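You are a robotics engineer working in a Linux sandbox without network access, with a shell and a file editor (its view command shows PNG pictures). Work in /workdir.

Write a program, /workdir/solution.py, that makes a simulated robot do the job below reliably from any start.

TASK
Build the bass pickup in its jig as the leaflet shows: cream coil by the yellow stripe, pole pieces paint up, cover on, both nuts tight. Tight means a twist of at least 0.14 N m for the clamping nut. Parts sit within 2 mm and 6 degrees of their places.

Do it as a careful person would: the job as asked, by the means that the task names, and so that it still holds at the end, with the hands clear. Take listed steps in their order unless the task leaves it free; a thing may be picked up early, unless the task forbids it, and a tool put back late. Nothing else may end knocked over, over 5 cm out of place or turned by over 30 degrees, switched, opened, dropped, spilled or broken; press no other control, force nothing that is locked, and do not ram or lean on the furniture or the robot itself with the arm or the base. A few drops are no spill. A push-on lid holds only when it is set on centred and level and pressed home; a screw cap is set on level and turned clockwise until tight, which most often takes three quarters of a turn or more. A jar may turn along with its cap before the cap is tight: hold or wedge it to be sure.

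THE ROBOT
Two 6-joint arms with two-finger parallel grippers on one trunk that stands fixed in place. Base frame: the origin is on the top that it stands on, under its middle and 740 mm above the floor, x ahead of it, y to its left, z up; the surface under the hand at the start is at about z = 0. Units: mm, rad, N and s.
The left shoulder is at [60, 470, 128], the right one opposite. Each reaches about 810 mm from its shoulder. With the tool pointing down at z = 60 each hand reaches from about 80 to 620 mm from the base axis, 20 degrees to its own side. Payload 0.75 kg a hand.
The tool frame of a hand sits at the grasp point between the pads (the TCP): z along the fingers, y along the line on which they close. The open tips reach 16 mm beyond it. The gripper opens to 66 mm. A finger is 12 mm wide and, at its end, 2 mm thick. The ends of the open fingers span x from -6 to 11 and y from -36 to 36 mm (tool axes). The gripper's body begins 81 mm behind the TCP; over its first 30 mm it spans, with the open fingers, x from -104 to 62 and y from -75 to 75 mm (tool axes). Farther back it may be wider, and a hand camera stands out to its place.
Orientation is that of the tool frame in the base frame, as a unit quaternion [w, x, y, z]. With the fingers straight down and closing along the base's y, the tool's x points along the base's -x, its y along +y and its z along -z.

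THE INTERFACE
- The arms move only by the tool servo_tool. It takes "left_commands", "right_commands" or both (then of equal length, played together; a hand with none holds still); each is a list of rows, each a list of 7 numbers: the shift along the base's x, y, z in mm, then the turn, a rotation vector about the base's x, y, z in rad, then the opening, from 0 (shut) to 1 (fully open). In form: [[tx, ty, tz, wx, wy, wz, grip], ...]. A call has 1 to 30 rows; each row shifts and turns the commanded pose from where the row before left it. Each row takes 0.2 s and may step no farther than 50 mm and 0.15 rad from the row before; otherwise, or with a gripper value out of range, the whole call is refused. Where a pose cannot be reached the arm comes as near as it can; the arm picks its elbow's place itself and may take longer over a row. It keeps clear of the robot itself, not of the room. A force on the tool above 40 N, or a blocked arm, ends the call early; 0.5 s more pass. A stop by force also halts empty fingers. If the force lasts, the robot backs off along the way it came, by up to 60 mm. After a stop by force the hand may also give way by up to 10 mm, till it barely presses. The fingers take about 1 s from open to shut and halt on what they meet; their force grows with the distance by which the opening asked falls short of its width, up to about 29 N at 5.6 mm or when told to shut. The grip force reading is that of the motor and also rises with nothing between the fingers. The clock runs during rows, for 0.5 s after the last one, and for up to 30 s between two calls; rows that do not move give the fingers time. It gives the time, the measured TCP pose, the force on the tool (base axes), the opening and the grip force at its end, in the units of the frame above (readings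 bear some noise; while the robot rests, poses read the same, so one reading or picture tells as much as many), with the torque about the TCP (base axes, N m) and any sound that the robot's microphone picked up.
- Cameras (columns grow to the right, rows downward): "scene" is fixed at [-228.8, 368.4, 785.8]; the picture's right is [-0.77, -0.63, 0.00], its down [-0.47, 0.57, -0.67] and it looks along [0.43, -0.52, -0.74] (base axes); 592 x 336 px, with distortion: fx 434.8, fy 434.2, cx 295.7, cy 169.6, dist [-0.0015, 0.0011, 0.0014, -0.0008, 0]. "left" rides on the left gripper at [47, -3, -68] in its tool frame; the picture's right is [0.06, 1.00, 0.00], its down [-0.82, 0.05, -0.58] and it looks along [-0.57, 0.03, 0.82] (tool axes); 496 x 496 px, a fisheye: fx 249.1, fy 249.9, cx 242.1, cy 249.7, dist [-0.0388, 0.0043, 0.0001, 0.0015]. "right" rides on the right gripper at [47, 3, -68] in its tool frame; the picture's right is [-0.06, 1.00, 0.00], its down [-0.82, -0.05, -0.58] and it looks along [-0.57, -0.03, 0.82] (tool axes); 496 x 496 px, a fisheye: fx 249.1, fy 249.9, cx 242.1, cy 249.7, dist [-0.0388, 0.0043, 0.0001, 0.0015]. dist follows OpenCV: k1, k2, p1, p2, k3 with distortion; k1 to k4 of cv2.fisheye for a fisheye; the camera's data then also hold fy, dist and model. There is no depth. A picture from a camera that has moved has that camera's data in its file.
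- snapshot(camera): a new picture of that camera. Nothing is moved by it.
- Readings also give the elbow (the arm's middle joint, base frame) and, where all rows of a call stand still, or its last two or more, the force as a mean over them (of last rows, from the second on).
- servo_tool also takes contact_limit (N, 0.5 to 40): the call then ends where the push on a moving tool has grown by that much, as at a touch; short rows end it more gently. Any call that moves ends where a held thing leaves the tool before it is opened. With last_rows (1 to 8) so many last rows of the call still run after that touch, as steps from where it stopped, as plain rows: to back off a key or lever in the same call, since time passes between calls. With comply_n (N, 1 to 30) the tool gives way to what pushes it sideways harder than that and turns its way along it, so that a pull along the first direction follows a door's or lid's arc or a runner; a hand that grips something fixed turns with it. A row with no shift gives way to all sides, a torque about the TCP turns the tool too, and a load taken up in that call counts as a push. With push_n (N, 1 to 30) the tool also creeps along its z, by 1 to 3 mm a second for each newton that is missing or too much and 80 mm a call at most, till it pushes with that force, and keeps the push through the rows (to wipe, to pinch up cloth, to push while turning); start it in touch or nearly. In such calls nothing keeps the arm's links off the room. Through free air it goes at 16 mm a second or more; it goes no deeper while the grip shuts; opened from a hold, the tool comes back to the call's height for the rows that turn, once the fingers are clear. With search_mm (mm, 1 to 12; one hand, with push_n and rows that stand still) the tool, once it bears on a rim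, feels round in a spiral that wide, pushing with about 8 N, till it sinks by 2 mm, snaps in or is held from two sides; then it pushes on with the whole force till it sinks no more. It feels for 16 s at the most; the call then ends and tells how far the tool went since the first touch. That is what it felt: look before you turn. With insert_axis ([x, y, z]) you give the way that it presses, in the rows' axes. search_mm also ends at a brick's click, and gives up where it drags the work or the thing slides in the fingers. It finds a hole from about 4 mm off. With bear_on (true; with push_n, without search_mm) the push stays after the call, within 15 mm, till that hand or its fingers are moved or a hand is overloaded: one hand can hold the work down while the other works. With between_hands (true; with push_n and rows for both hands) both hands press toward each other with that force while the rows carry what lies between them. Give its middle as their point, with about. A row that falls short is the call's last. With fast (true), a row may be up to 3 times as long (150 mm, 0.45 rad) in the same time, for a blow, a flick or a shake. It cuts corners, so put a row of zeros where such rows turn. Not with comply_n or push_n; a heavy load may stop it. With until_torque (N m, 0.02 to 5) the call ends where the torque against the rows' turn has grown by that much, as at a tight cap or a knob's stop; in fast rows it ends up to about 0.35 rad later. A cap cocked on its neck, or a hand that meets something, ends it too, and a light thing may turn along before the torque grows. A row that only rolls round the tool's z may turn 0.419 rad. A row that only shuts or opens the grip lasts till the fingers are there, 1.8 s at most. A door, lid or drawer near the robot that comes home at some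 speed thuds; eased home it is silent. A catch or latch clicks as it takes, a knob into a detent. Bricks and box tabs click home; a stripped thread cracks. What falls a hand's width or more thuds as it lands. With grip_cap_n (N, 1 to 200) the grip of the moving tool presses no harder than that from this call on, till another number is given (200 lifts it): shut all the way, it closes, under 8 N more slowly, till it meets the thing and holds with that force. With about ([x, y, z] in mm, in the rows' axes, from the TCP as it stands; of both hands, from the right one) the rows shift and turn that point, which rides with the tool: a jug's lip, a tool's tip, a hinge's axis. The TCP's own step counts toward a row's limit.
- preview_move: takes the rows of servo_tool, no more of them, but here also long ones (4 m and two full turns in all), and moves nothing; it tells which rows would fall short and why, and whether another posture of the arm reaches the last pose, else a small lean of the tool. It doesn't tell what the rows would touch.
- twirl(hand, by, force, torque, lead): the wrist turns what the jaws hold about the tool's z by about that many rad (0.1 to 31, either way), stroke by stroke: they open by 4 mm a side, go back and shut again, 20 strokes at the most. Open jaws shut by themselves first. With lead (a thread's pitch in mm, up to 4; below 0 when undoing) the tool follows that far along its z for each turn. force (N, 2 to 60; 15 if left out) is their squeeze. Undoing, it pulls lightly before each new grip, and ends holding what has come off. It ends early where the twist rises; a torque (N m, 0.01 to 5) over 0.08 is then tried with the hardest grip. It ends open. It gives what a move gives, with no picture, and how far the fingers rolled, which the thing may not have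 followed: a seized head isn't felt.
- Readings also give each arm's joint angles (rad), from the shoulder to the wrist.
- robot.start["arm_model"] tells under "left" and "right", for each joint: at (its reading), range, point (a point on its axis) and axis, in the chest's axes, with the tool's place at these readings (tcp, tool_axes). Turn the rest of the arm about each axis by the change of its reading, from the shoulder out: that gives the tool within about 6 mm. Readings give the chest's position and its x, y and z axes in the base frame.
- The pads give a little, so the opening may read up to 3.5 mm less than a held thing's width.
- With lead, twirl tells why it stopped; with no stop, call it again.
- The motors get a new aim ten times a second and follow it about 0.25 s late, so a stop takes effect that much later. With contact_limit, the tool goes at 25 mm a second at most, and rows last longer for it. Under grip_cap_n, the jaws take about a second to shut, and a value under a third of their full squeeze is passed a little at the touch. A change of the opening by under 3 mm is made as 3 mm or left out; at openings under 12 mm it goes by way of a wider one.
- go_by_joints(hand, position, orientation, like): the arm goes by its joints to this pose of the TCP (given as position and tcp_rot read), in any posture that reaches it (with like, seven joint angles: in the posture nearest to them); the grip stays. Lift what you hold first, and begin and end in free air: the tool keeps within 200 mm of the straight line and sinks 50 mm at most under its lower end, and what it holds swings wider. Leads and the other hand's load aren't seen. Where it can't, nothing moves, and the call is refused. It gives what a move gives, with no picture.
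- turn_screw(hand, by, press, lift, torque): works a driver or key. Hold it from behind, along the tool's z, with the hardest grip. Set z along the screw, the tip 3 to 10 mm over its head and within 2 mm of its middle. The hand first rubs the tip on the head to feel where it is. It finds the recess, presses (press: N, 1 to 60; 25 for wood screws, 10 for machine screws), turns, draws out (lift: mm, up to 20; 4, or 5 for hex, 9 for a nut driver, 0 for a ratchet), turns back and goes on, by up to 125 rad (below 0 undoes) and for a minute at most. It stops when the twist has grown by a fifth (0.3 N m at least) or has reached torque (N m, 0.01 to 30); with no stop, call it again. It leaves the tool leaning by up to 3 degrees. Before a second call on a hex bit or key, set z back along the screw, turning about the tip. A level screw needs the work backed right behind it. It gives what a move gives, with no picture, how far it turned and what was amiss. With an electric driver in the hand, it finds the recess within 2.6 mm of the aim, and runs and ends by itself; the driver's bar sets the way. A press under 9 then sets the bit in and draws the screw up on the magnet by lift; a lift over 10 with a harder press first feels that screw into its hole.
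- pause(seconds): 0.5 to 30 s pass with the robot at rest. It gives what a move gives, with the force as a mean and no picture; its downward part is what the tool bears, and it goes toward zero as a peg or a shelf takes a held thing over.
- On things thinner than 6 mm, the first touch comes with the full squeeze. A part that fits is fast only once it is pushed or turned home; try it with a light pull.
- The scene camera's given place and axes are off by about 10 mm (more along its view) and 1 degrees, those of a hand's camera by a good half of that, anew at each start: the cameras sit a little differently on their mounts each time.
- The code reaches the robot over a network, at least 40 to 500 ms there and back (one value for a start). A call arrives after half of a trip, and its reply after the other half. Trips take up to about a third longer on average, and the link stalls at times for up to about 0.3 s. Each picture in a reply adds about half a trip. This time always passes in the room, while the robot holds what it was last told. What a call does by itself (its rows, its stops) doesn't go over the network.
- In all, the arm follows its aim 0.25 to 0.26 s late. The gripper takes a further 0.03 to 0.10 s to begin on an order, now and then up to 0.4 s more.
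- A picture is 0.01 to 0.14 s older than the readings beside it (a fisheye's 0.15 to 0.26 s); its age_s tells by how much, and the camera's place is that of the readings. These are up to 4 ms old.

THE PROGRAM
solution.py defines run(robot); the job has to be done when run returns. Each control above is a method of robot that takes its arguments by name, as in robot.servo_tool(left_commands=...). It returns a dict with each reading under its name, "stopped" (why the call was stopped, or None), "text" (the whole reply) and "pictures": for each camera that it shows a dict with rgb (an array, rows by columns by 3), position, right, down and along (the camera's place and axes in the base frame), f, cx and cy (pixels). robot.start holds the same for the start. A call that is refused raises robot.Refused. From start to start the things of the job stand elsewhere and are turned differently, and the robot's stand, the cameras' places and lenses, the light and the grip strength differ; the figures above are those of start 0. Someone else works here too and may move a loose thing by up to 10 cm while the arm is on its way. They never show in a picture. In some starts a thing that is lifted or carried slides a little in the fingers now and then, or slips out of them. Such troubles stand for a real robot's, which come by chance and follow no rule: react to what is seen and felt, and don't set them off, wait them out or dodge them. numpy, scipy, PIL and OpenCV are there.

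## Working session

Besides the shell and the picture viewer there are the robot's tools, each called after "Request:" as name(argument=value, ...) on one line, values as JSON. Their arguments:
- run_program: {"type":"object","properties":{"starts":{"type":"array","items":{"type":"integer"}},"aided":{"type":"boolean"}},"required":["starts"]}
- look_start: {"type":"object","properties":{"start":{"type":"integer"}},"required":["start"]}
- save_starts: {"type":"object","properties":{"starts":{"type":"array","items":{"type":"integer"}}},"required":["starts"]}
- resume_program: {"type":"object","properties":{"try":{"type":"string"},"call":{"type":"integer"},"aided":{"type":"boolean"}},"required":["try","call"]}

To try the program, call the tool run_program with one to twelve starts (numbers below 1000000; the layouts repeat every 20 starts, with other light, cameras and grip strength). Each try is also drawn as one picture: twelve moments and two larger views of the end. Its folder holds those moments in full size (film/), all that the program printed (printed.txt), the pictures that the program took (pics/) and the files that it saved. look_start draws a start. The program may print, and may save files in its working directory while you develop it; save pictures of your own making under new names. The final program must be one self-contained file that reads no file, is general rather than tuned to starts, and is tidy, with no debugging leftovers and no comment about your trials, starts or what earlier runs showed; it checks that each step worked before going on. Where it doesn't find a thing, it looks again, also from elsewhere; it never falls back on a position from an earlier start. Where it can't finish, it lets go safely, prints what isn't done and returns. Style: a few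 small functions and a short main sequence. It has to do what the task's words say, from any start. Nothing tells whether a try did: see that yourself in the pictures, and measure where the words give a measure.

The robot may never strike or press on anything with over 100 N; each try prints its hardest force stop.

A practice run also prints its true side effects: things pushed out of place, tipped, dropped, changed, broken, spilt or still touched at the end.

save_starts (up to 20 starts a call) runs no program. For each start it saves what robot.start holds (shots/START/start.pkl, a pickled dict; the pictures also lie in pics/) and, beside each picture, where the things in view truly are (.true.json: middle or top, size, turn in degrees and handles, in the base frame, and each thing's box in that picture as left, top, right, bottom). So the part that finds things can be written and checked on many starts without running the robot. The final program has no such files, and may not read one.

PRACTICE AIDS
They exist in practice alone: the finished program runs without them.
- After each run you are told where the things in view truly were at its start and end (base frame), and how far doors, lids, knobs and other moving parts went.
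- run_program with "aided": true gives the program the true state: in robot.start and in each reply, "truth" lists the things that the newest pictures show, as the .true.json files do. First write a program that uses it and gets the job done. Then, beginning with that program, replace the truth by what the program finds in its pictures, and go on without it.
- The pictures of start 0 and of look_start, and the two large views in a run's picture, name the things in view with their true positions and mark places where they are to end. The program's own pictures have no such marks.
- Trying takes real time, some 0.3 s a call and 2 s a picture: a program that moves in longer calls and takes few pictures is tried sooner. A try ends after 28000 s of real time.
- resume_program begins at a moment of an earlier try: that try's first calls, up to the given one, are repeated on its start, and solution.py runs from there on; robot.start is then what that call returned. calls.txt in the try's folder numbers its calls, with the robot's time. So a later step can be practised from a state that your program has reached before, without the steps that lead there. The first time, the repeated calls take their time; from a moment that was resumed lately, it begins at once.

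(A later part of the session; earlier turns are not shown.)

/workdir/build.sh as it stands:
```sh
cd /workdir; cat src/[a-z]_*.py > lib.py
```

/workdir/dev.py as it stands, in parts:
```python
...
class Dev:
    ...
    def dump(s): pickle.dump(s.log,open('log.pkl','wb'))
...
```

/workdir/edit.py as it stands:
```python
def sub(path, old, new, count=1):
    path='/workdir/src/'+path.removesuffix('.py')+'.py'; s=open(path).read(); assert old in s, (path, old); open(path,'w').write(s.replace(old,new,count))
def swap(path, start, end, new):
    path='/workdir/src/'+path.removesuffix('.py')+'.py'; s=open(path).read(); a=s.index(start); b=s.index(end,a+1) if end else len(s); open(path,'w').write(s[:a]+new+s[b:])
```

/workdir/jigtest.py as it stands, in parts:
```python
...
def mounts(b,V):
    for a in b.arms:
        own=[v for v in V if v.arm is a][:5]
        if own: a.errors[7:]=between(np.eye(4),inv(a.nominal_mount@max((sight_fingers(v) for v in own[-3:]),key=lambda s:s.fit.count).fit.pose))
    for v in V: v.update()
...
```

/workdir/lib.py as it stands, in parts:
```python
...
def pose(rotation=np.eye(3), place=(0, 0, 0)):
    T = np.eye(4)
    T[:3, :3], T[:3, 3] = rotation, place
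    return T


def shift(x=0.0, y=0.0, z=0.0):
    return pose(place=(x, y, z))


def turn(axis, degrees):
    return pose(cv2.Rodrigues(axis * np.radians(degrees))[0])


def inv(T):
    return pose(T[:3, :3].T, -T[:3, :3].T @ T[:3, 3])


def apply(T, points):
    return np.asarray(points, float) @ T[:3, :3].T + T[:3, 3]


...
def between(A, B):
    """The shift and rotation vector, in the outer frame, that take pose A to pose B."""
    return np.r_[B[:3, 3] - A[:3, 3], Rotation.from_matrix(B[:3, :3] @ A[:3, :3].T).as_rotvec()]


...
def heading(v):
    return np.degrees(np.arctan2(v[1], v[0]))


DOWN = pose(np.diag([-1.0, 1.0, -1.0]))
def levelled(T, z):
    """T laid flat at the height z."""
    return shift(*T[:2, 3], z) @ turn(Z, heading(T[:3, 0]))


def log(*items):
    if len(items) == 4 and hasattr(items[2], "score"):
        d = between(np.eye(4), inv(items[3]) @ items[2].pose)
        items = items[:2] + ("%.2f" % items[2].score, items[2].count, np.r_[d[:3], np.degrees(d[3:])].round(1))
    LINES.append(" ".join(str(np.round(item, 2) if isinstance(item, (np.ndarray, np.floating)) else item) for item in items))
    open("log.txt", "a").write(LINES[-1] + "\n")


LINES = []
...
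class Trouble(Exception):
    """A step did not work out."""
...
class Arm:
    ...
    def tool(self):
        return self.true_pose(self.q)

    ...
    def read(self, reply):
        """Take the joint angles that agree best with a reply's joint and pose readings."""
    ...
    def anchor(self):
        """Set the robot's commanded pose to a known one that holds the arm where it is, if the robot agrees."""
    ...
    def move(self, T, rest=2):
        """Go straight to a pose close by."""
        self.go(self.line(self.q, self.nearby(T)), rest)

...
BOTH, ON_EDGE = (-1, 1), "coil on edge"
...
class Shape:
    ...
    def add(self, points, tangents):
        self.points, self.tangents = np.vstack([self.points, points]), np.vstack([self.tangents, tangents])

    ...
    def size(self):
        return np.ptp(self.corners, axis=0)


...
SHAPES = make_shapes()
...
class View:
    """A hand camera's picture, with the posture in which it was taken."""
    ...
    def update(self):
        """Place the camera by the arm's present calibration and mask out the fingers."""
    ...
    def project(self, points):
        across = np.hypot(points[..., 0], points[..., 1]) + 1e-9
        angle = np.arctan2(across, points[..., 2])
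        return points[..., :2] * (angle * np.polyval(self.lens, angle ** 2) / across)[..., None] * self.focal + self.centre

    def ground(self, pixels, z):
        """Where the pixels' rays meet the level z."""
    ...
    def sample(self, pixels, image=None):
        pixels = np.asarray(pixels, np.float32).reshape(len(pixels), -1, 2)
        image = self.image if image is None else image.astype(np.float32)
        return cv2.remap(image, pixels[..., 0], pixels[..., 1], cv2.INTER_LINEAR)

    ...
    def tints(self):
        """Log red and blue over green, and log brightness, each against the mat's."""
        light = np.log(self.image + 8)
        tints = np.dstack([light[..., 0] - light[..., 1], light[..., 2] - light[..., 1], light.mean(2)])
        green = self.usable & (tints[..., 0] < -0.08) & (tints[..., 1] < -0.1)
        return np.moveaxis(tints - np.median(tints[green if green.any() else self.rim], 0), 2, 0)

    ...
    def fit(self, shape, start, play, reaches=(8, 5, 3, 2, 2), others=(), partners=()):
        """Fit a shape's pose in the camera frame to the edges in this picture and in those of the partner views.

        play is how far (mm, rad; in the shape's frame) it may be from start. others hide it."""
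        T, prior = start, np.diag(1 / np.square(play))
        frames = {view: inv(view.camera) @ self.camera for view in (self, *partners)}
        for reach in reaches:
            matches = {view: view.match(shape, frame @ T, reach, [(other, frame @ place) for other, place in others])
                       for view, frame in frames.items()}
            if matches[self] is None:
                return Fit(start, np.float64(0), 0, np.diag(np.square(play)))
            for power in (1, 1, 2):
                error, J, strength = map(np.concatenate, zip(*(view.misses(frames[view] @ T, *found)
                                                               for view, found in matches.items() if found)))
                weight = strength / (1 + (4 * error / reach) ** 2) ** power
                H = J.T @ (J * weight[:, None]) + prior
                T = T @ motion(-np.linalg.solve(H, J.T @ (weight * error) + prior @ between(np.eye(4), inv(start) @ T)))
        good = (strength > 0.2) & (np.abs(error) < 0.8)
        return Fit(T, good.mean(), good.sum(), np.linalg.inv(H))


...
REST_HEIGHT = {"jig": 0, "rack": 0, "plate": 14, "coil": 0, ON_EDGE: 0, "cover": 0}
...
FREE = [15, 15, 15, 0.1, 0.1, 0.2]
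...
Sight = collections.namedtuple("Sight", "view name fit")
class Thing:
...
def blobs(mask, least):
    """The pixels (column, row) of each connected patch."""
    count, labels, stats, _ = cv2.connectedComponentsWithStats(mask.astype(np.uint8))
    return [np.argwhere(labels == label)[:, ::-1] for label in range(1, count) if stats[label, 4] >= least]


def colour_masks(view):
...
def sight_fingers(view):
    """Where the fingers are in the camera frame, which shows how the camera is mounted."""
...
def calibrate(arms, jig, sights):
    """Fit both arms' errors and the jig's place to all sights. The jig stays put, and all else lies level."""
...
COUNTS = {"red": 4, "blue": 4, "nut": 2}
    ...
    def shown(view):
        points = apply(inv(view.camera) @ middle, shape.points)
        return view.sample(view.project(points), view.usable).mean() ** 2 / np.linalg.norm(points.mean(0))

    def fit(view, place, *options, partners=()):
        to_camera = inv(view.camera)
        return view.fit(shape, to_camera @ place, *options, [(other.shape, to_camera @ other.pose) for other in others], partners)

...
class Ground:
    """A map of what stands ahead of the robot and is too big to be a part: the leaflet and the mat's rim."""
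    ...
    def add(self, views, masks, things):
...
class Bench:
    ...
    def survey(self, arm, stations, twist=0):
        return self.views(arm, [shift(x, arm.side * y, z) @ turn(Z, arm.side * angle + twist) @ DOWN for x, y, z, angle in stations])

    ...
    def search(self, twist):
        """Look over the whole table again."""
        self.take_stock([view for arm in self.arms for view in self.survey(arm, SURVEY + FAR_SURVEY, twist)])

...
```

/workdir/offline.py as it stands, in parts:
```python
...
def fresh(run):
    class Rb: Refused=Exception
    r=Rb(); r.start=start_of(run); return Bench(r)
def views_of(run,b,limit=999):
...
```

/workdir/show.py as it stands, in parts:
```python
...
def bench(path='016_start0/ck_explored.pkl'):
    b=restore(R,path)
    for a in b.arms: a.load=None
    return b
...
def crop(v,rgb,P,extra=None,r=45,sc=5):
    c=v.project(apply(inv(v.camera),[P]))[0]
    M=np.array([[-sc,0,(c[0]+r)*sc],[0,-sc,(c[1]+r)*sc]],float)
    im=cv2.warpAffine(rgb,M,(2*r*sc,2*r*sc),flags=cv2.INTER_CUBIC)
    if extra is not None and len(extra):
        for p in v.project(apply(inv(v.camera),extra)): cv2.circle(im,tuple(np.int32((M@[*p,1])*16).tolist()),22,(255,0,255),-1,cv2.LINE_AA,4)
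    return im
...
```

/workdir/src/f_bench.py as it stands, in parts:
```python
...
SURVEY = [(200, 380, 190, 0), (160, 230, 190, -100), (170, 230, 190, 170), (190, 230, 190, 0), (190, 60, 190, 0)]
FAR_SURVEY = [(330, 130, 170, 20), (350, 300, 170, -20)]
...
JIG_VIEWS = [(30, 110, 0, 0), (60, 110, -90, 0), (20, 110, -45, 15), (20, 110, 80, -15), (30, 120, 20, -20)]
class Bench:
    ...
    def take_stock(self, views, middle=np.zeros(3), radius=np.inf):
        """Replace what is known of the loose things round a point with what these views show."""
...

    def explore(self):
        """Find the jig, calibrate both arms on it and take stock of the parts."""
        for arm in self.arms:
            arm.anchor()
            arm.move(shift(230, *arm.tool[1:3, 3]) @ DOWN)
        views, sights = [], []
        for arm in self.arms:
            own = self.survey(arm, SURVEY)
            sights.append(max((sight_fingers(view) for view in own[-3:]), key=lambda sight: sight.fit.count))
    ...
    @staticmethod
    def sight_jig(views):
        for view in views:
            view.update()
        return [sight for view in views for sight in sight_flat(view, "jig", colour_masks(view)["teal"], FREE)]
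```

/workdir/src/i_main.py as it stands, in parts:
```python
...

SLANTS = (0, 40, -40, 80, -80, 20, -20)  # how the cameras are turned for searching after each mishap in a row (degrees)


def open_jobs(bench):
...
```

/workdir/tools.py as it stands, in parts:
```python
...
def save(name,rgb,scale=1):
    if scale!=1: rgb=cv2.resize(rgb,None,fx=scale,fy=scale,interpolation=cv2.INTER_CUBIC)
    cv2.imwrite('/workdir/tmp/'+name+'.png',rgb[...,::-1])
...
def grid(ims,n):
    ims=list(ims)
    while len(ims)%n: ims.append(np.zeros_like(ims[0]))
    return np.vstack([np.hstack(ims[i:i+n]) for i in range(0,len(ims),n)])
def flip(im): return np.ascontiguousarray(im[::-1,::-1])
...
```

Request:
save_starts(starts=[1058,1059,1060,1061,1062,1063,1064,1065,1066,1067,1068,1069,1070,1071,1072,1073,1074,1075,1076,1077])

```text
shots/1058: start.pkl, pics/000_scene.true.json, pics/000_right.true.json, pics/000_left.true.json
shots/1059: start.pkl, pics/000_scene.true.json, pics/000_right.true.json, pics/000_left.true.json
shots/1060: start.pkl, pics/000_scene.true.json, pics/000_right.true.json, pics/000_left.true.json
shots/1061: start.pkl, pics/000_scene.true.json, pics/000_right.true.json, pics/000_left.true.json
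shots/1062: start.pkl, pics/000_scene.true.json, pics/000_right.true.json, pics/000_left.true.json
shots/1063: start.pkl, pics/000_scene.true.json, pics/000_right.true.json, pics/000_left.true.json
shots/1064: start.pkl, pics/000_scene.true.json, pics/000_right.true.json, pics/000_left.true.json
shots/1065: start.pkl, pics/000_scene.true.json, pics/000_right.true.json, pics/000_left.true.json
shots/1066: start.pkl, pics/000_scene.true.json, pics/000_right.true.json, pics/000_left.true.json
shots/1067: start.pkl, pics/000_scene.true.json, pics/000_right.true.json, pics/000_left.true.json
shots/1068: start.pkl, pics/000_scene.true.json, pics/000_right.true.json, pics/000_left.true.json
shots/1069: start.pkl, pics/000_scene.true.json, pics/000_right.true.json, pics/000_left.true.json
shots/1070: start.pkl, pics/000_scene.true.json, pics/000_right.true.json, pics/000_left.true.json
shots/1071: start.pkl, pics/000_scene.true.json, pics/000_right.true.json, pics/000_left.true.json
shots/1072: start.pkl, pics/000_scene.true.json, pics/000_right.true.json, pics/000_left.true.json
shots/1073: start.pkl, pics/000_scene.true.json, pics/000_right.true.json, pics/000_left.true.json
shots/1074: start.pkl, pics/000_scene.true.json, pics/000_right.true.json, pics/000_left.true.json
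shots/1075: start.pkl, pics/000_scene.true.json, pics/000_right.true.json, pics/000_left.true.json
shots/1076: start.pkl, pics/000_scene.true.json, pics/000_right.true.json, pics/000_left.true.json
shots/1077: start.pkl, pics/000_scene.true.json, pics/000_right.true.json, pics/000_left.true.json
```

Request:
save_starts(starts=[1078,1079,1080,1081,1082,1083,1084,1085,1086,1087,1088,1089,1090,1091,1092,1093,1094,1095,1096,1097])

```text
shots/1078: start.pkl, pics/000_scene.true.json, pics/000_right.true.json, pics/000_left.true.json
shots/1079: start.pkl, pics/000_scene.true.json, pics/000_right.true.json, pics/000_left.true.json
shots/1080: start.pkl, pics/000_scene.true.json, pics/000_right.true.json, pics/000_left.true.json
shots/1081: start.pkl, pics/000_scene.true.json, pics/000_right.true.json, pics/000_left.true.json
shots/1082: start.pkl, pics/000_scene.true.json, pics/000_right.true.json, pics/000_left.true.json
shots/1083: start.pkl, pics/000_scene.true.json, pics/000_right.true.json, pics/000_left.true.json
shots/1084: start.pkl, pics/000_scene.true.json, pics/000_right.true.json, pics/000_left.true.json
shots/1085: start.pkl, pics/000_scene.true.json, pics/000_right.true.json, pics/000_left.true.json
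shots/1086: start.pkl, pics/000_scene.true.json, pics/000_right.true.json, pics/000_left.true.json
shots/1087: start.pkl, pics/000_scene.true.json, pics/000_right.true.json, pics/000_left.true.json
shots/1088: start.pkl, pics/000_scene.true.json, pics/000_right.true.json, pics/000_left.true.json
shots/1089: start.pkl, pics/000_scene.true.json, pics/000_right.true.json, pics/000_left.true.json
shots/1090: start.pkl, pics/000_scene.true.json, pics/000_right.true.json, pics/000_left.true.json
shots/1091: start.pkl, pics/000_scene.true.json, pics/000_right.true.json, pics/000_left.true.json
shots/1092: start.pkl, pics/000_scene.true.json, pics/000_right.true.json, pics/000_left.true.json
shots/1093: start.pkl, pics/000_scene.true.json, pics/000_right.true.json, pics/000_left.true.json
shots/1094: start.pkl, pics/000_scene.true.json, pics/000_right.true.json, pics/000_left.true.json
shots/1095: start.pkl, pics/000_scene.true.json, pics/000_right.true.json, pics/000_left.true.json
shots/1096: start.pkl, pics/000_scene.true.json, pics/000_right.true.json, pics/000_left.true.json
shots/1097: start.pkl, pics/000_scene.true.json, pics/000_right.true.json, pics/000_left.true.json
```

```bash
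cd /workdir && python camstats.py; python - <<'E'
from jigtest import *
run='091_start99'; b=fresh(run); V=views_of(run,b); mounts(b,V); ims=[]
for v in V:
    if v.name[:3] in ('013','022','030','057','137','140'):
        m=colour_masks(v); im=v.rgb.copy(); chk=np.indices(im.shape[:2]).sum(0)%2==0
        im[m['any']&chk]=(255,0,255); im=flip(im); cv2.putText(im,v.name,(4,16),0,.55,(255,255,0),1); ims.append(im)
save('s',grid(ims,3))
E
```

```text
364
G med 120 | low 1058R:88 1015L:91 90R:93 1094L:94 78L:94 1010L:95 9R:95 | high 99L:211 28L:179 1028L:177 41R:161 80L:158 31R:156 1068L:152 1072R:151 0R:151
G97 med 145 | low 1058R:103 9R:109 1010L:110 90R:110 1038R:111 1015L:111 9L:112 | high 99L:252 28L:225 1028L:219 41R:197 80L:195 1021L:187 6L:185 1068L:184 31R:184
red med -0.232 | low 1070R:-0.367 1023R:-0.362 1005R:-0.344 46L:-0.315 1082L:-0.309 1020R:-0.308 1094L:-0.307 | high 1045L:-0.113 99L:-0.143 1008R:-0.144 30L:-0.149 1039L:-0.15 1097L:-0.152 7L:-0.152 17L:-0.165 1004R:-0.167
blue med -0.272 | low 1097L:-0.364 17R:-0.342 72R:-0.333 1054L:-0.333 17L:-0.332 14L:-0.329 30L:-0.327 | high 1005R:-0.17 78R:-0.185 1084R:-0.189 1070R:-0.193 1023R:-0.197 1094L:-0.201 1045R:-0.203 1048L:-0.205 1096R:-0.205
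noise med 1.24 | low 1093R:0.622 1047R:0.624 1085L:0.636 1080R:0.637 1065L:0.668 1030L:0.673 3R:0.678 | high 37R:2.28 31R:2.25 41R:2.24 1064R:2.24 94L:2.24 14L:2.2 1016R:2.19 1088L:2.19 33L:2.18
sharp med 2.61 | low 1093R:1.98 1048L:2.01 1003R:2.03 90R:2.03 1047L:2.04 1086R:2.05 14R:2.05 | high 1092L:3.33 25L:3.31 18L:3.3 1052L:3.28 37R:3.26 1090L:3.23 30L:3.21 21L:3.18 37L:3.17
spread med 0.403 | low 85R:0.228 5R:0.24 1085R:0.241 1075R:0.249 1094R:0.251 1030R:0.254 1045R:0.256 | high 1076L:0.612 1025L:0.595 16L:0.587 1085L:0.583 56L:0.576 76L:0.545 96L:0.54 36L:0.534 85L:0.531
white med 0 | low 1039L:0 32L:0 1085L:0 1085R:0 1078L:0 1078R:0 1095L:0 | high 41R:0.0762 99L:0.0627 80L:0.0512 1007R:0.0503 1021L:0.0455 1028L:0.0435 28L:0.0361 1006L:0.0222 1033L:0.0121
```

View /workdir/tmp/s.png

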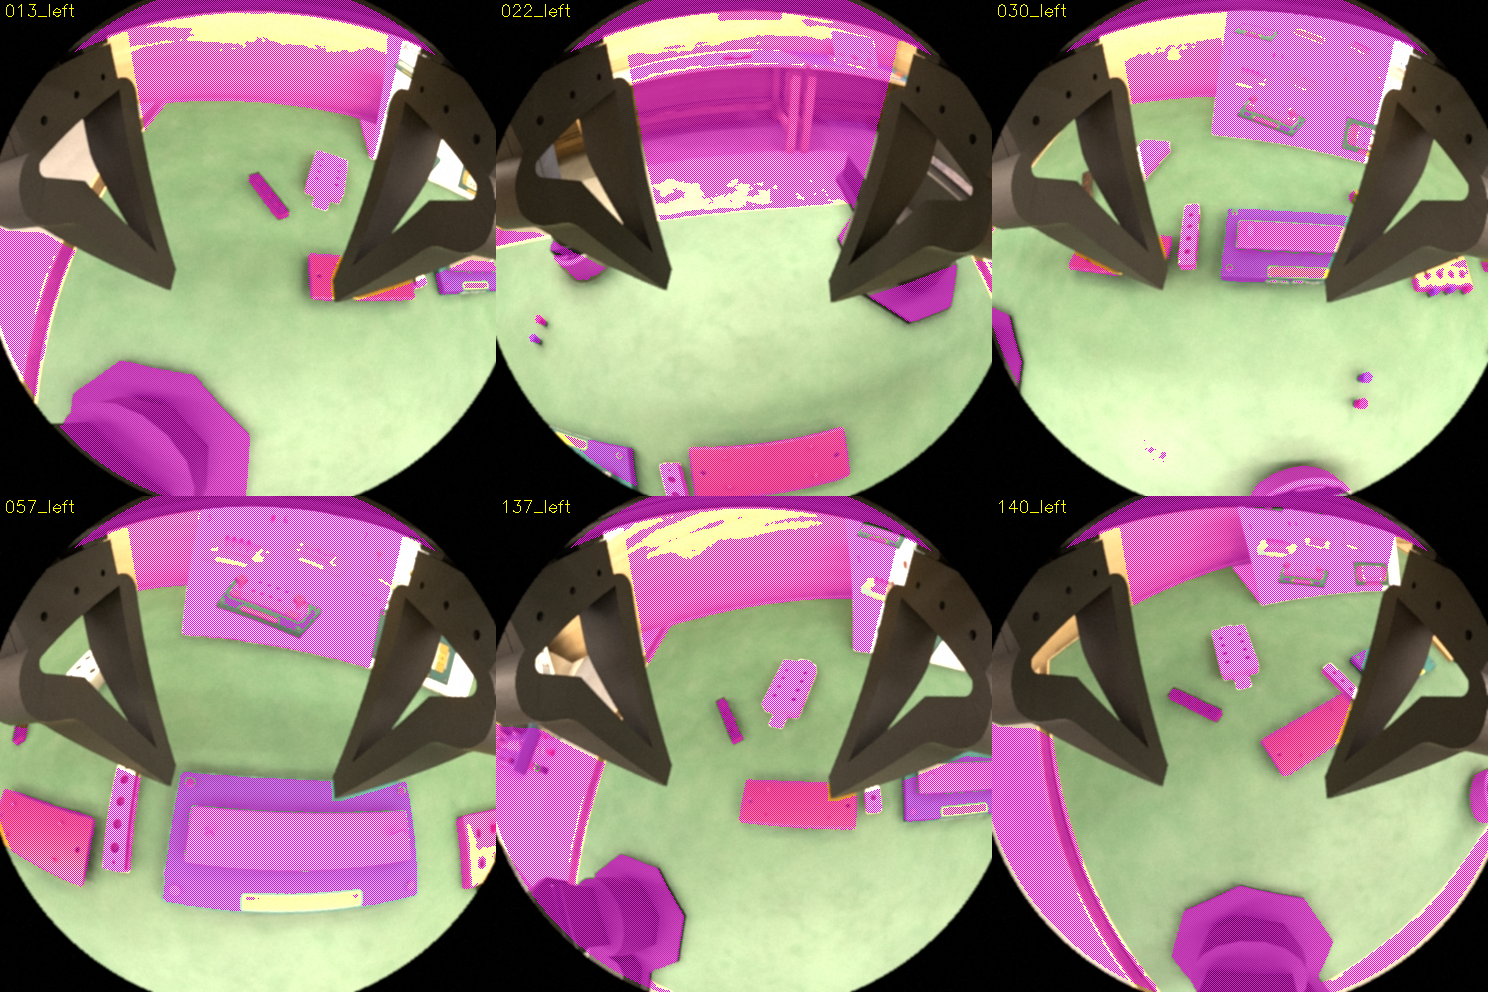

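Request:
save_starts(starts=[76,77,78,79,80,81,82,83,84,85,86,87,88,89,90,91,92,93,94,95])

```text
shots/76: start.pkl, pics/000_scene.true.json, pics/000_right.true.json, pics/000_left.true.json
shots/77: start.pkl, pics/000_scene.true.json, pics/000_right.true.json, pics/000_left.true.json
shots/78: start.pkl, pics/000_scene.true.json, pics/000_right.true.json, pics/000_left.true.json
shots/79: start.pkl, pics/000_scene.true.json, pics/000_right.true.json, pics/000_left.true.json
shots/80: start.pkl, pics/000_scene.true.json, pics/000_right.true.json, pics/000_left.true.json
shots/81: start.pkl, pics/000_scene.true.json, pics/000_right.true.json, pics/000_left.true.json
shots/82: start.pkl, pics/000_scene.true.json, pics/000_right.true.json, pics/000_left.true.json
shots/83: start.pkl, pics/000_scene.true.json, pics/000_right.true.json, pics/000_left.true.json
shots/84: start.pkl, pics/000_scene.true.json, pics/000_right.true.json, pics/000_left.true.json
shots/85: start.pkl, pics/000_scene.true.json, pics/000_right.true.json, pics/000_left.true.json
shots/86: start.pkl, pics/000_scene.true.json, pics/000_right.true.json, pics/000_left.true.json
shots/87: start.pkl, pics/000_scene.true.json, pics/000_right.true.json, pics/000_left.true.json
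shots/88: start.pkl, pics/000_scene.true.json, pics/000_right.true.json, pics/000_left.true.json
shots/89: start.pkl, pics/000_scene.true.json, pics/000_right.true.json, pics/000_left.true.json
shots/90: start.pkl, pics/000_scene.true.json, pics/000_right.true.json, pics/000_left.true.json
shots/91: start.pkl, pics/000_scene.true.json, pics/000_right.true.json, pics/000_left.true.json
shots/92: start.pkl, pics/000_scene.true.json, pics/000_right.true.json, pics/000_left.true.json
shots/93: start.pkl, pics/000_scene.true.json, pics/000_right.true.json, pics/000_left.true.json
shots/94: start.pkl, pics/000_scene.true.json, pics/000_right.true.json, pics/000_left.true.json
shots/95: start.pkl, pics/000_scene.true.json, pics/000_right.true.json, pics/000_left.true.json
```

```bash
cd /workdir && grep -n "def sight_flat" -A 18 src/e_finding.py | head -30; ls runs | grep -c . ; ls -d runs/*/ck_explored.pkl | cut -d/ -f2 | cut -d_ -f1 | uniq -c | tr '\n' ' '; python - <<'E'
import json
print(open('shots/99/pics/000_scene.true.json').read()[:700])
E
```

```text
80:def sight_flat(view, name, mask, play):
81-    """Fits of a flat-lying shape to those patches of the mask that have about its size."""
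82-    shape, z, sights = SHAPES[name], REST_HEIGHT[name], []
83-    size = shape.size
84-    for pixels in blobs(mask, 120):
85-        middle, sides, angle = cv2.minAreaRect(np.float32(view.ground(pixels, z + size[2] * 0.6)[:, :2]))
86-        if not (0.75 < max(sides) / size[1] < 1.3 and -10 < min(sides) - size[0] < 10 + size[2]):
87-            continue
88-        start = inv(view.camera) @ shift(*middle, z) @ turn(Z, angle + 90 * (sides[0] > sides[1]))
89-        fit = max((view.fit(shape, start @ turn(Z, spin) @ shift(x, y), play, (10, 6, 4, 2, 2))
90-                   for spin in ((0, 180) if name == "jig" else (0,)) for x, y in ((0, 0), (5, 0), (-5, 0), (0, 8), (0, -8))),
91-                  key=lambda fit: fit.count)
92-        if fit.score > 0.72 and fit.count > 0.55 * len(shape.points):
93-            sights.append(Sight(view, name, fit))
94-    return sights
95-
96-
97-def calibrate(arms, jig, sights):
98-    """Fit both arms' errors and the jig's place to all sights. The jig stays put, and all else lies level."""
227
      1 015       1 016       1 031       2 033       4 042      12 048      12 049      12 050      12 053       3 054      12 056      12 064       8 065      12 073      12 089       2 092 {"time_s": 0.0, "things": [{"name": "pickup baseplate", "centre": [283.0, 235.0, 18.0], "size": [146.0, 57.0, 8.0], "yaw": -90.0, "tilt": 0, "foot_top_z": [14.0, 22.0], "box": [198, 150, 250, 177]}, {"name": "pickup coil", "centre": [322.0, 141.0, 6.0], "size": [92.0, 18.0, 12.0], "yaw": -175.0, "tilt": 0, "foot_top_z": [0.0, 12.0], "box": [246, 159, 269, 181]}, {"name": "pole piece", "centre": [118.0, -61.0, 10.0], "size": [10.0, 10.0, 20.0], "yaw": -114.0, "tilt": 0, "foot_top_z": [0.0, 20.0], "box": [269, 239, 273, 248]}, {"name": "pole piece", "centre":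 [245.0, -282.0, 10.0], "size": [10.0, 10.0, 20.0], "yaw": 17.0, "tilt": 0, "foot_top_z": [0.0, 20.0], "box": [382, 246, 388, 255]}, {"na
```

```bash
cd /workdir && python - <<'E'
from edit import sub,swap
sub('e_finding','''"teal": (blue > 0.1) & (blue < 0.35) & (red < -0.05),''','''"teal": (blue > 0.1) & (blue < 0.35) & (red < 0.5 * blue - 0.04),''')
swap('e_finding','def sight_flat(','def calibrate(','''def striped(view, T):
    """Whether a view shows the jig's yellow stripe on the side where the pose T, in the camera frame, has it."""
    blue = (view.tints()[1].clip(-0.1, 0.2) - 0.05) * view.usable
    stripe, plain = (view.sample(view.project(apply(T, np.linspace((x, -35, 17), (x, 35, 17), 9))), blue).mean() for x in (-42, 42))
    return plain - stripe > 0.06


def sight_flat(view, name, mask, play):
    """Fits of a flat-lying shape to those patches of the mask that have about its size."""
    shape, z, sights = SHAPES[name], REST_HEIGHT[name], []
    size, (spins, least) = shape.size, ((0, 180), 0.6) if name == "jig" else ((0,), 0.72)
    for pixels in blobs(mask, 120):
        middle, sides, angle = cv2.minAreaRect(np.float32(view.ground(pixels, z + size[2] * 0.6)[:, :2]))
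        if not (0.75 < max(sides) / size[1] < 1.3 and -10 < min(sides) - size[0] < 10 + size[2]):
            continue
        start = inv(view.camera) @ shift(*middle, z) @ turn(Z, angle + 90 * (sides[0] > sides[1]))
        fits = [view.fit(shape, start @ turn(Z, spin) @ shift(x, y), play, (10, 6, 4, 2, 2))
                for spin in spins for x, y in ((0, 0), (5, 0), (-5, 0), (0, 8), (0, -8))]
        fits = [fit for fit in fits if fit.score > least and fit.count > 0.5 * len(shape.points)
                and (name != "jig" or striped(view, fit.pose))]
        sights += [Sight(view, name, max(fits, key=lambda fit: fit.count))] if fits else []
    return sights


''')
E
sh build.sh
cat > dataset.py <<'E'
from offline import *
def truth(n):
    T={}
    for f in glob.glob(f'/workdir/shots/{n%20}/pics/*.true.json')+glob.glob(f'/workdir/shots/{80+n%20}/pics/*.true.json'):
        for t in json.load(open(f))['things']: T[tuple(t['centre'])]=t
    return list(T.values())
def jig_truth(n):
    p=[t for t in truth(n) if 'baseplate' in t['name']][0]['centre']; return np.array([p[0]+30,p[1]-235])
def number(run): return int(re.search(r'start(\d+)',run).group(1))
def load(run,tweak=None):
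    """Uncalibrated bench (camera mounts from the fingers) and the views of its first survey."""
    if os.path.exists(f'/workdir/runs/{run}/ck_explored.pkl'):
        b=bench(run+'/ck_explored.pkl'); n=b.robot.n; f=open(f'/workdir/runs/{run}/log.pkl','rb'); V=[]
        for a in b.arms: a.reference=a.errors; a.errors=np.zeros(13)
        while f.peek(1):
            e=pickle.load(f)
            if int(e['tag'])>n: break
            a=b.arms[e['hand']=='right']; a.q=e['q']; a.width=e['width']; pic=e['pic']
            if tweak: pic=dict(pic,rgb=tweak(pic['rgb'],a.hand))
            V.append(View(a,pic)); V[-1].rgb=pic['rgb']; V[-1].name=e['tag']+'_'+e['hand']
        b.things=[]; b.ground=Ground()
    else:
        b=fresh(run); V=views_of(run,b,45); low=[i for i,v in enumerate(V) if v.tool[2,3]<95]; V=V[:low[0]] if low else V
    for a in b.arms:
        own=[v for v in V if v.arm is a][:5]
        if own: a.errors[7:]=between(np.eye(4),inv(a.nominal_mount@sight_fingers(own[-1]).fit.pose))
    for v in V: v.update()
    return b,V
def all_runs():
    R={}
    for d in sorted(glob.glob('/workdir/runs/*_start*')):
        r=os.path.basename(d); n=number(r)
        if int(r[:3])>=48 and os.path.exists(d+'/ck_explored.pkl') and os.path.exists(d+'/log.pkl') or r[:3] in('090','091') and os.path.exists(f'/workdir/shots/{n}/start.pkl'): R[n]=r
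    return [R[n] for n in sorted(R)]
E
cat > jigstats.py <<'E'
from dataset import *
import sys,multiprocessing
cv2.setNumThreads(1)
def one(run):
    b,V=load(run); J=jig_truth(number(run)); rows=[]
    for v in V:
        for s in sight_flat(v,'jig',colour_masks(v)['teal'],FREE):
            T=v.camera@s.fit.pose; rows.append((v.name,s.fit.score,s.fit.count,np.linalg.norm(T[:2,3]-J),heading(T[:3,0]),v.tool[2,3]))
    return run,rows
if __name__=='__main__':
    runs=sys.argv[1:] or all_runs()+['091_start98','091_start99']
    with multiprocessing.Pool(2) as P: R=P.map(one,runs,1)
    pickle.dump(R,open('tmp/jigstats.pkl','wb'))
    for run,rows in R:
        bad=[r for r in rows if r[3]>35 or abs(r[4])>8]; low=[r for r in rows if r[1]<.75]
        n=[sum(h in r[0] and r[5]>150 for r in rows) for h in('left','right')]
        if bad or low or min(n)<1 or len(runs)<9: print(run,len(rows),n,'BAD',[(r[0],*np.round(r[1:5],2)) for r in bad],'low',[(r[0],round(r[1],2),int(r[2])) for r in low])
    print(len(R),np.percentile([len(r) for _,r in R],[0,10,50]))
E
time OMP_NUM_THREADS=1 python jigstats.py 2>&1 | sed 's/np.float64//g' | cut -c1-260 | head -60
```

```text
065_start1 18 [np.int64(2), np.int64(6)] BAD [] low [('11_left', (0.75), 216)]
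065_start5 20 [np.int64(4), np.int64(6)] BAD [('50_right', (0.65), (200.0), (385.16), (2.1))] low [('50_right', (0.65), 200)]
073_start8 20 [np.int64(5), np.int64(5)] BAD [] low [('109_right', (0.68), 215)]
073_start16 16 [np.int64(4), np.int64(2)] BAD [('78_right', (0.61), (179.0), (283.15), (4.58))] low [('78_right', (0.61), 179)]
073_start17 17 [np.int64(1), np.int64(6)] BAD [('41_right', (0.79), (260.0), (35.95), (-1.27))] low []
073_start18 18 [np.int64(4), np.int64(5)] BAD [('48_right', (0.66), (209.0), (361.19), (-7.05))] low [('48_right', (0.66), 209)]
089_start24 16 [np.int64(4), np.int64(2)] BAD [('9_left', (0.82), (209.0), (36.13), (0.14))] low []
089_start25 19 [np.int64(4), np.int64(5)] BAD [('54_right', (0.62), (194.0), (385.41), (5.48))] low [('54_right', (0.62), 194)]
089_start28 16 [np.int64(4), np.int64(2)] BAD [('9_left', (0.82), (191.0), (35.93), (-5.01))] low [('57_right', (0.67), 172)]
056_start37 19 [np.int64(3), np.int64(6)] BAD [('38_right', (0.84), (245.0), (35.25), (-1.33))] low []
089_start38 18 [np.int64(4), np.int64(5)] BAD [('51_right', (0.69), (207.0), (363.58), (-7.04))] low [('51_right', (0.69), 207)]
053_start41 18 [np.int64(3), np.int64(5)] BAD [('19_left', (0.68), (176.0), (315.09), (75.23))] low [('19_left', (0.68), 176)]
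056_start43 15 [np.int64(3), np.int64(5)] BAD [('42_right', (0.65), (221.0), (336.04), (1.07))] low [('42_right', (0.65), 221)]
064_start58 19 [np.int64(5), np.int64(5)] BAD [('82_right', (0.74), (211.0), (362.57), (-6.73))] low [('82_right', (0.74), 211)]
064_start65 19 [np.int64(4), np.int64(5)] BAD [('50_right', (0.63), (201.0), (386.85), (4.42))] low [('50_right', (0.63), 201)]
064_start68 17 [np.int64(5), np.int64(3)] BAD [] low [('92_right', (0.73), 213)]
064_start72 16 [np.int64(4), np.int64(2)] BAD [] low [('20_left', (0.69), 182)]
090_start76 16 [np.int64(2), np.int64(4)] BAD [('099_right', (0.73), (197.0), (296.26), (4.94))] low [('099_right', (0.73), 197)]
090_start78 18 [np.int64(4), np.int64(5)] BAD [('069_right', (0.63), (213.0), (360.11), (-6.93))] low [('069_right', (0.63), 213)]
090_start79 18 [np.int64(2), np.int64(6)] BAD [('126_right', (0.62), (186.0), (329.36), (-5.32))] low [('126_right', (0.74), 234), ('126_right', (0.62), 186)]
090_start81 17 [np.int64(2), np.int64(5)] BAD [('028_left', (0.61), (200.0), (451.06), (140.62))] low [('028_left', (0.61), 200)]
090_start83 15 [np.int64(3), np.int64(4)] BAD [('064_right', (0.61), (207.0), (338.92), (1.22))] low [('064_right', (0.61), 207)]
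090_start85 19 [np.int64(4), np.int64(5)] BAD [('068_right', (0.61), (203.0), (387.53), (4.1))] low [('068_right', (0.61), 203)]
091_start88 19 [np.int64(5), np.int64(5)] BAD [] low [('146_right', (0.72), 206)]
092_start98 17 [np.int64(4), np.int64(5)] BAD [('52_right', (0.68), (204.0), (355.53), (-5.2))] low [('52_right', (0.68), 204)]
091_start98 6 [np.int64(6), 0] BAD [] low []
091_start99 17 [np.int64(5), np.int64(2)] BAD [] low [('049_left', (0.73), 199), ('061_left', (0.71), 235), ('064_left', (0.7), 221)]
79 [ 6.  14.8 18. ]
real	3m26.788s
user	6m33.881s
sys	0m3.267s
```

```bash
cd /workdir && python - <<'E'
from edit import sub,swap
sub('e_finding','''((0, 180), 0.6) if name''','''((0, 180), 0.66) if name''')
sub('e_finding','''def calibrate(arms''','''def sight_jig(views):
    """The fits of the jig in these views."""
    for view in views:
        view.update()
    return [sight for view in views for sight in sight_flat(view, "jig", colour_masks(view)["teal"], FREE)]


def agreeing(sights):
    """The best group of sights that put the jig at about one place. The leaflet's pictures of it do not."""
    places = [sight.view.camera @ sight.fit.pose for sight in sights]
    groups = [[sight for sight, other in zip(sights, places) if np.linalg.norm(between(place, other) / np.repeat([80, 0.5], 3)) < 1]
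              for place in places]
    return max(groups, key=lambda group: sum(sight.fit.score ** 4 for sight in group), default=[])


def calibrate(arms''')
s=open('src/f_bench.py').read(); a=s.index('    def explore(self):'); print(repr(s[-300:]))
s=s[:a]+'''    def find_jig(self, views):
        """The sights of the jig in these views, to which more are added till it is beyond doubt."""
        for twist in SLANTS:
            views += [view for arm in self.arms if twist for view in self.survey(arm, SURVEY, twist)]
            sights = agreeing(sight_jig(views))
            if len(sights) > 1 and max(sight.fit.score for sight in sights) > 0.76:
                return sights
        raise Trouble("the jig is nowhere to be seen")

    def view_jig(self, arm, sights):
        """Pictures of the jig from close by."""
        best = max(sights, key=lambda sight: (sight.view.arm is arm, sight.fit.count))
        self.jig = Thing("jig", levelled(best.view.camera @ best.fit.pose, 0))
        x, y = self.jig.pose[:2, 3]
        return self.views(arm, [shift(x, y + arm.side * side, z) @ turn(Z, arm.side * angle) @ turn(Y, -lean) @ DOWN
                                for side, z, angle, lean in JIG_VIEWS])

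    def tune(self, views, sights):
        """Calibrate the arms on the sights, and place the views anew."""
        calibrate(self.arms, self.jig, sights)
        for view in views:
            view.update()

    def explore(self):
        """Find the jig, calibrate both arms on it and take stock of the parts."""
        for arm in self.arms:
            arm.anchor()
            arm.move(shift(230, *arm.tool[1:3, 3]) @ DOWN)
        views, fingers = [], []
        for arm in self.arms:
            views += self.survey(arm, SURVEY)
            fingers.append(max((sight_fingers(view) for view in views[-3:]), key=lambda sight: sight.fit.count))
            arm.errors[7:] = between(np.eye(4), inv(arm.nominal_mount @ fingers[-1].fit.pose))
        sights = self.find_jig(views)
        close = [view for arm in self.arms[::-1] for view in self.view_jig(arm, sights)]
        views, sights = views + close, fingers + agreeing(sights + sight_jig(close))
        self.tune(views, sights)
        self.ground.add(views, {view: colour_masks(view) for view in views}, [self.jig])
        views += [view for arm in self.arms for view in self.survey(arm, FAR_SURVEY)]
        self.tune(views, sights + [sight for view in views for sight in sight_level_things(view)])
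        self.jig.done, self.things = True, [self.jig]
        self.take_stock(views)
        for plate in [thing for thing in self.things if thing.name == "plate"]:
            self.things.append(Thing("stand", levelled(plate.pose, 0)))
            self.things[-1].done = True
'''
open('src/f_bench.py','w').write(s)
sub('e_finding','''def calibrate(arms''','''def sight_level_things(view):
    """Free fits of the big things that lie level, which show how the camera is tilted and how high it is."""
    mask = colour_masks(view)["any"]
    return [Sight(view, name, view.fit(SHAPES[name], sight.fit.pose, FREE, (2,))) for name in ("rack", "plate", "cover")
            for sight in sight_flat(view, name, mask, [8, 8, 3, 0.02, 0.02, 0.2]) if sight.fit.score > 0.82]


def calibrate(arms''')
sub('i_main','''SLANTS = (0, 40, -40, 80, -80, 20, -20)  # how the cameras are turned for searching after each mishap in a row (degrees)

''','')
sub('f_bench','''HUBS =''','''SLANTS = (0, 40, -40, 80, -80, 20, -20)  # how the cameras are turned for one search after another (degrees)
HUBS =''')
E
head -8 src/i_main.py; head -4 src/g_plans.py; sh build.sh
cat > exploretest.py <<'E'
from dataset import *
import sys,multiprocessing,os
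cv2.setNumThreads(1)
MAT=float(os.environ.get('MAT',0))
def one(run):
    n=number(run); tweak=None
    if MAT:
        D=pickle.load(open('tmp/cams.pkl','rb'))
        tweak=lambda rgb,hand: np.uint8(np.clip(rgb*(MAT/D[n,hand[0].upper()][0]),0,255))
    b,V=load(run,tweak); J=jig_truth(n); LINES.clear()
    fingers=[sight_fingers([v for v in V if v.arm is a][4]) for a in b.arms]
    S=agreeing(sight_jig(V[:-4])); best=max(S,key=lambda s:s.fit.count); b.jig=Thing('jig',levelled(best.view.camera@best.fit.pose,0))
    b.tune(V,fingers+S); b.ground.add(V[:-4],{v:colour_masks(v) for v in V[:-4]},[b.jig])
    b.tune(V,fingers+S+[s for v in V for s in sight_level_things(v)])
    b.jig.done,b.things=True,[b.jig]; b.take_stock(V)
    s=f"{run} sights {[sum(x.view.arm is a for x in S) for a in b.arms]} jig {(b.jig.pose[:2,3]-J).round(1)} {heading(b.jig.pose[:3,0]):.1f}"
    T=truth(n); off=np.r_[b.jig.pose[:2,3]-J,0]
    def err(t):
        c=[x for x in T if {'pole':'pole','nut':'nut','coil':'coil',ON_EDGE:'coil','plate':'baseplate','cover':'cover'}[t.name] in x['name']]
        return min(np.linalg.norm((t.middle-off-x['centre'])[:2]) for x in c)
    for k in ("rack","plate","cover","cream","black"):
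        t=[t for t in b.things if t.kind==k]; sc=max([l[3] for l in LINES if l[1]==k],default=0); p=max([l[4] for l in LINES if l[1]==k and l[3]==sc],default=0)
        s+=f" {k} "+('NONE' if not t else '' if k=='rack' else f'{err(t[0]):.0f}'+'T'*int(t[0].pose[2,2]<.9999))+f"({sc:.2f},{p:.1f})"
    for k in COUNTS:
        t=[t for t in b.things if t.kind==k]; s+=f" {k} {len(t)}"+''.join(f'!{err(x):.0f}' for x in t if err(x)>7)
    print(s,flush=True)
if __name__=='__main__':
    with multiprocessing.Pool(2) as P: P.map(one,sys.argv[1:],1)
E
time OMP_NUM_THREADS=1 python exploretest.py 091_start99 092_start99 092_start98 064_start58 090_start76 089_start28; MAT=210 OMP_NUM_THREADS=1 python exploretest.py 089_start20 089_start21 089_start22 089_start23
```

```text
's.append(Thing("stand", levelled(plate.pose, 0)))\n            self.things[-1].done = True\n\n    @staticmethod\n    def sight_jig(views):\n        for view in views:\n            view.update()\n        return [sight for view in views for sight in sight_flat(view, "jig", colour_masks(view)["teal"], FREE)]\n'


# ------------------------------------------------------------- the whole job


def open_jobs(bench):
    """What is still to do, in the leaflet's order. The nuts are tightened once both are on."""
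    def built(step):


# ------------------------------------------------------------- choosing grips

092_start99 sights [6, 6] jig [-0.3  0.5] 0.3 rack (1.10,0.6) plate 2(1.02,0.9) cover NONE(0.50,0.9) cream 1(0.92,0.4) black 4(0.87,0.9) red 4 blue 4 nut 2
091_start99 sights [10, 6] jig [-0.   0.3] 0.3 rack (1.10,0.5) plate 2(1.03,1.0) cover NONE(0.43,0.3) cream 0(0.97,0.3) black 3(0.88,0.7) red 4 blue 4 nut 2
092_start98 sights [7, 7] jig [ 0.9 -0.4] -0.3 rack (1.10,1.0) plate 1(1.06,1.0) cover 2(1.12,1.0) cream 1(1.12,0.9) black 2(1.08,0.6) red 4 blue 4!14 nut 2
064_start58 sights [9, 7] jig [ 0.3 -0.3] -0.4 rack (1.09,1.0) plate 2(1.06,1.0) cover 2(1.10,1.0) cream 1(1.12,0.9) black 3(1.05,0.8) red 4 blue 4!8 nut 2
090_start76 sights [6, 6] jig [-8.7 -3.1] -0.9 rack (1.12,1.0) plate 3(1.01,1.0) cover 3(1.07,1.0) cream 2(1.12,1.0) black 2(1.04,0.9) red 4!46!46 blue 4 nut 2
089_start28 sights [7, 6] jig [-1.6  2.8] -0.0 rack (1.11,1.0) plate 1(1.04,1.0) cover 2(1.05,1.0) cream 1(1.05,0.8) black 2(0.97,1.0) red 4 blue 4 nut 2
089_start21 sights [7, 9] jig [ 6.9 -3.3] -0.6 rack NONE(1.09,0.0) plate 1(1.07,0.8) cover 2(0.90,1.0) cream NONE(1.12,0.0) black 3(1.10,0.8) red 4 blue 4 nut 2
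089_start20 sights [6, 9] jig [-0.5 -2. ] 0.1 rack NONE(1.10,0.1) plate 1(0.96,0.9) cover NONE(0.60,1.0) cream NONE(0.99,0.0) black 1(0.99,0.7) red 4 blue 4 nut 2
089_start22 sights [9, 9] jig [-6.6  0.3] 0.2 rack NONE(1.11,0.0) plate 1(0.97,0.6) cover 1(0.84,1.0) cream NONE(0.93,0.0) black 2(0.92,0.9) red 4 blue 4 nut 2
089_start23 sights [6, 5] jig [-3.   0.9] 0.1 rack (1.10,0.0) plate 1(0.96,0.3) cover NONE(0.62,1.0) cream NONE(0.94,0.0) black 2(0.94,0.7) red 4 blue 4!149!142 nut 2
real	1m54.020s
user	3m21.839s
sys	0m0.781s
```

```bash
cd /workdir && cat > tmp/c.py <<'E'
from dataset import *
run='092_start99'; b,V=load(run)
fingers=[sight_fingers([v for v in V if v.arm is a][4]) for a in b.arms]
S=agreeing(sight_jig(V[:-4])); best=max(S,key=lambda s:s.fit.count); b.jig=Thing('jig',levelled(best.view.camera@best.fit.pose,0))
b.tune(V,fingers+S)
T=shift(474,260,0)@turn(Z,-17+90); ims=[]; sh=SHAPES['cover']
for v in V:
    P=apply(inv(v.camera)@T,sh.points); u=v.sample(v.project(P),v.usable).mean()
    if u>.7:
        f=v.fit(sh,inv(v.camera)@T,ON_TABLE); print(v.name,round(u,2),np.linalg.norm(P.mean(0)).round(),f.score.round(2),f.count,six(v.camera@f.pose), len(sight_flat(v,'cover',colour_masks(v)['any'],[8, 8, 2, 0.02, 0.02, 0.2])))
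        ims.append(np.vstack([crop(v,v.rgb,T[:3,3]+[0,0,10],None,r=45,sc=4),crop(v,v.rgb,T[:3,3]+[0,0,10],shown(v,sh,v.camera@f.pose),r=45,sc=4)]))
save('s',np.hstack(ims[:2]+ims[-2:]))
E
PYTHONPATH=. python tmp/c.py
```

```text
Traceback (most recent call last):
  File "/workdir/tmp/c.py", line 1, in <module>
    from dataset import *
  File "/workdir/dataset.py", line 1, in <module>
    from offline import *
  File "/workdir/offline.py", line 2, in <module>
    from show import *
  File "/workdir/show.py", line 2, in <module>
    from harness import *
  File "/workdir/harness.py", line 2, in <module>
    import lib
  File "/workdir/lib.py", line 13, in <module>
    import cv2
ModuleNotFoundError: No module named 'cv2'
```

View /workdir/tmp/s.png

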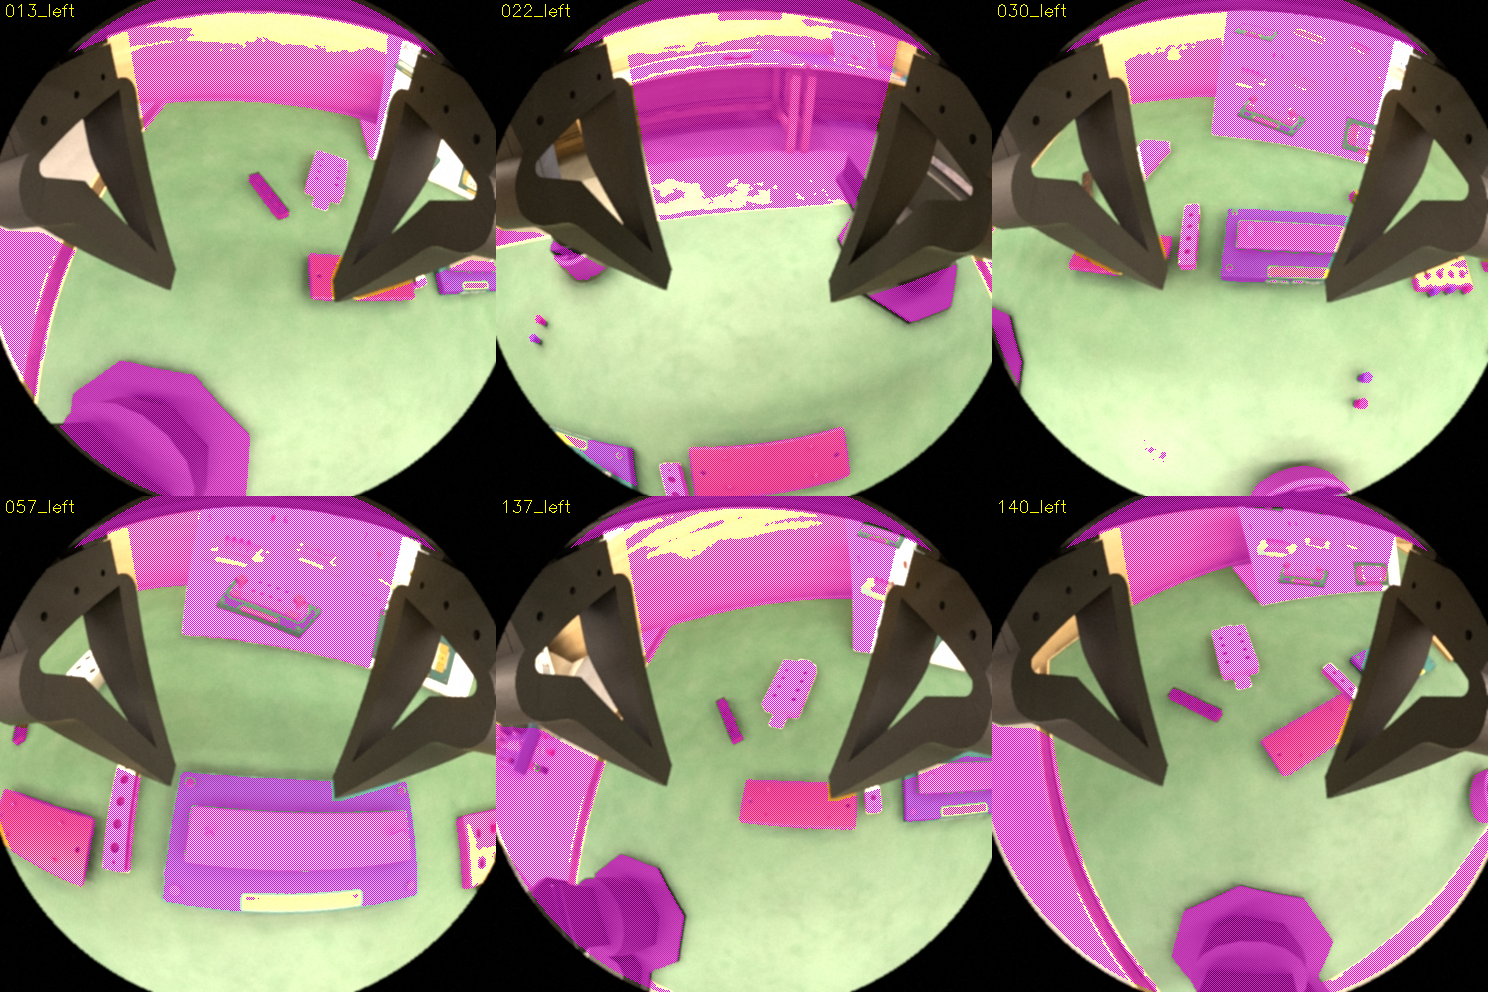

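```bash
cd /workdir && python - < tmp/c.py
```

```text
9_left 1.0 429.0 0.44 103 [471.87 260.83   0.2   -0.06  -0.04  74.18] 0
19_left 1.0 419.0 0.55 130 [471.83 263.55   0.16  -0.06  -0.05  73.78] 0
36_left 0.86 350.0 0.68 159 [471.7  261.37   0.42   0.08  -0.09  71.25] 0
66_right 1.0 428.0 0.96 259 [472.4  260.5   -0.33   0.1    0.01  73.41] 0
69_right 0.96 402.0 0.95 238 [471.47 258.88  -0.24   0.06   0.04  72.85] 0
87_left 1.0 335.0 0.5 128 [471.28 260.65   0.33  -0.07  -0.1   72.27] 0
90_left 1.0 298.0 0.47 117 [472.13 261.19   0.21  -0.02  -0.01  73.79] 0
```

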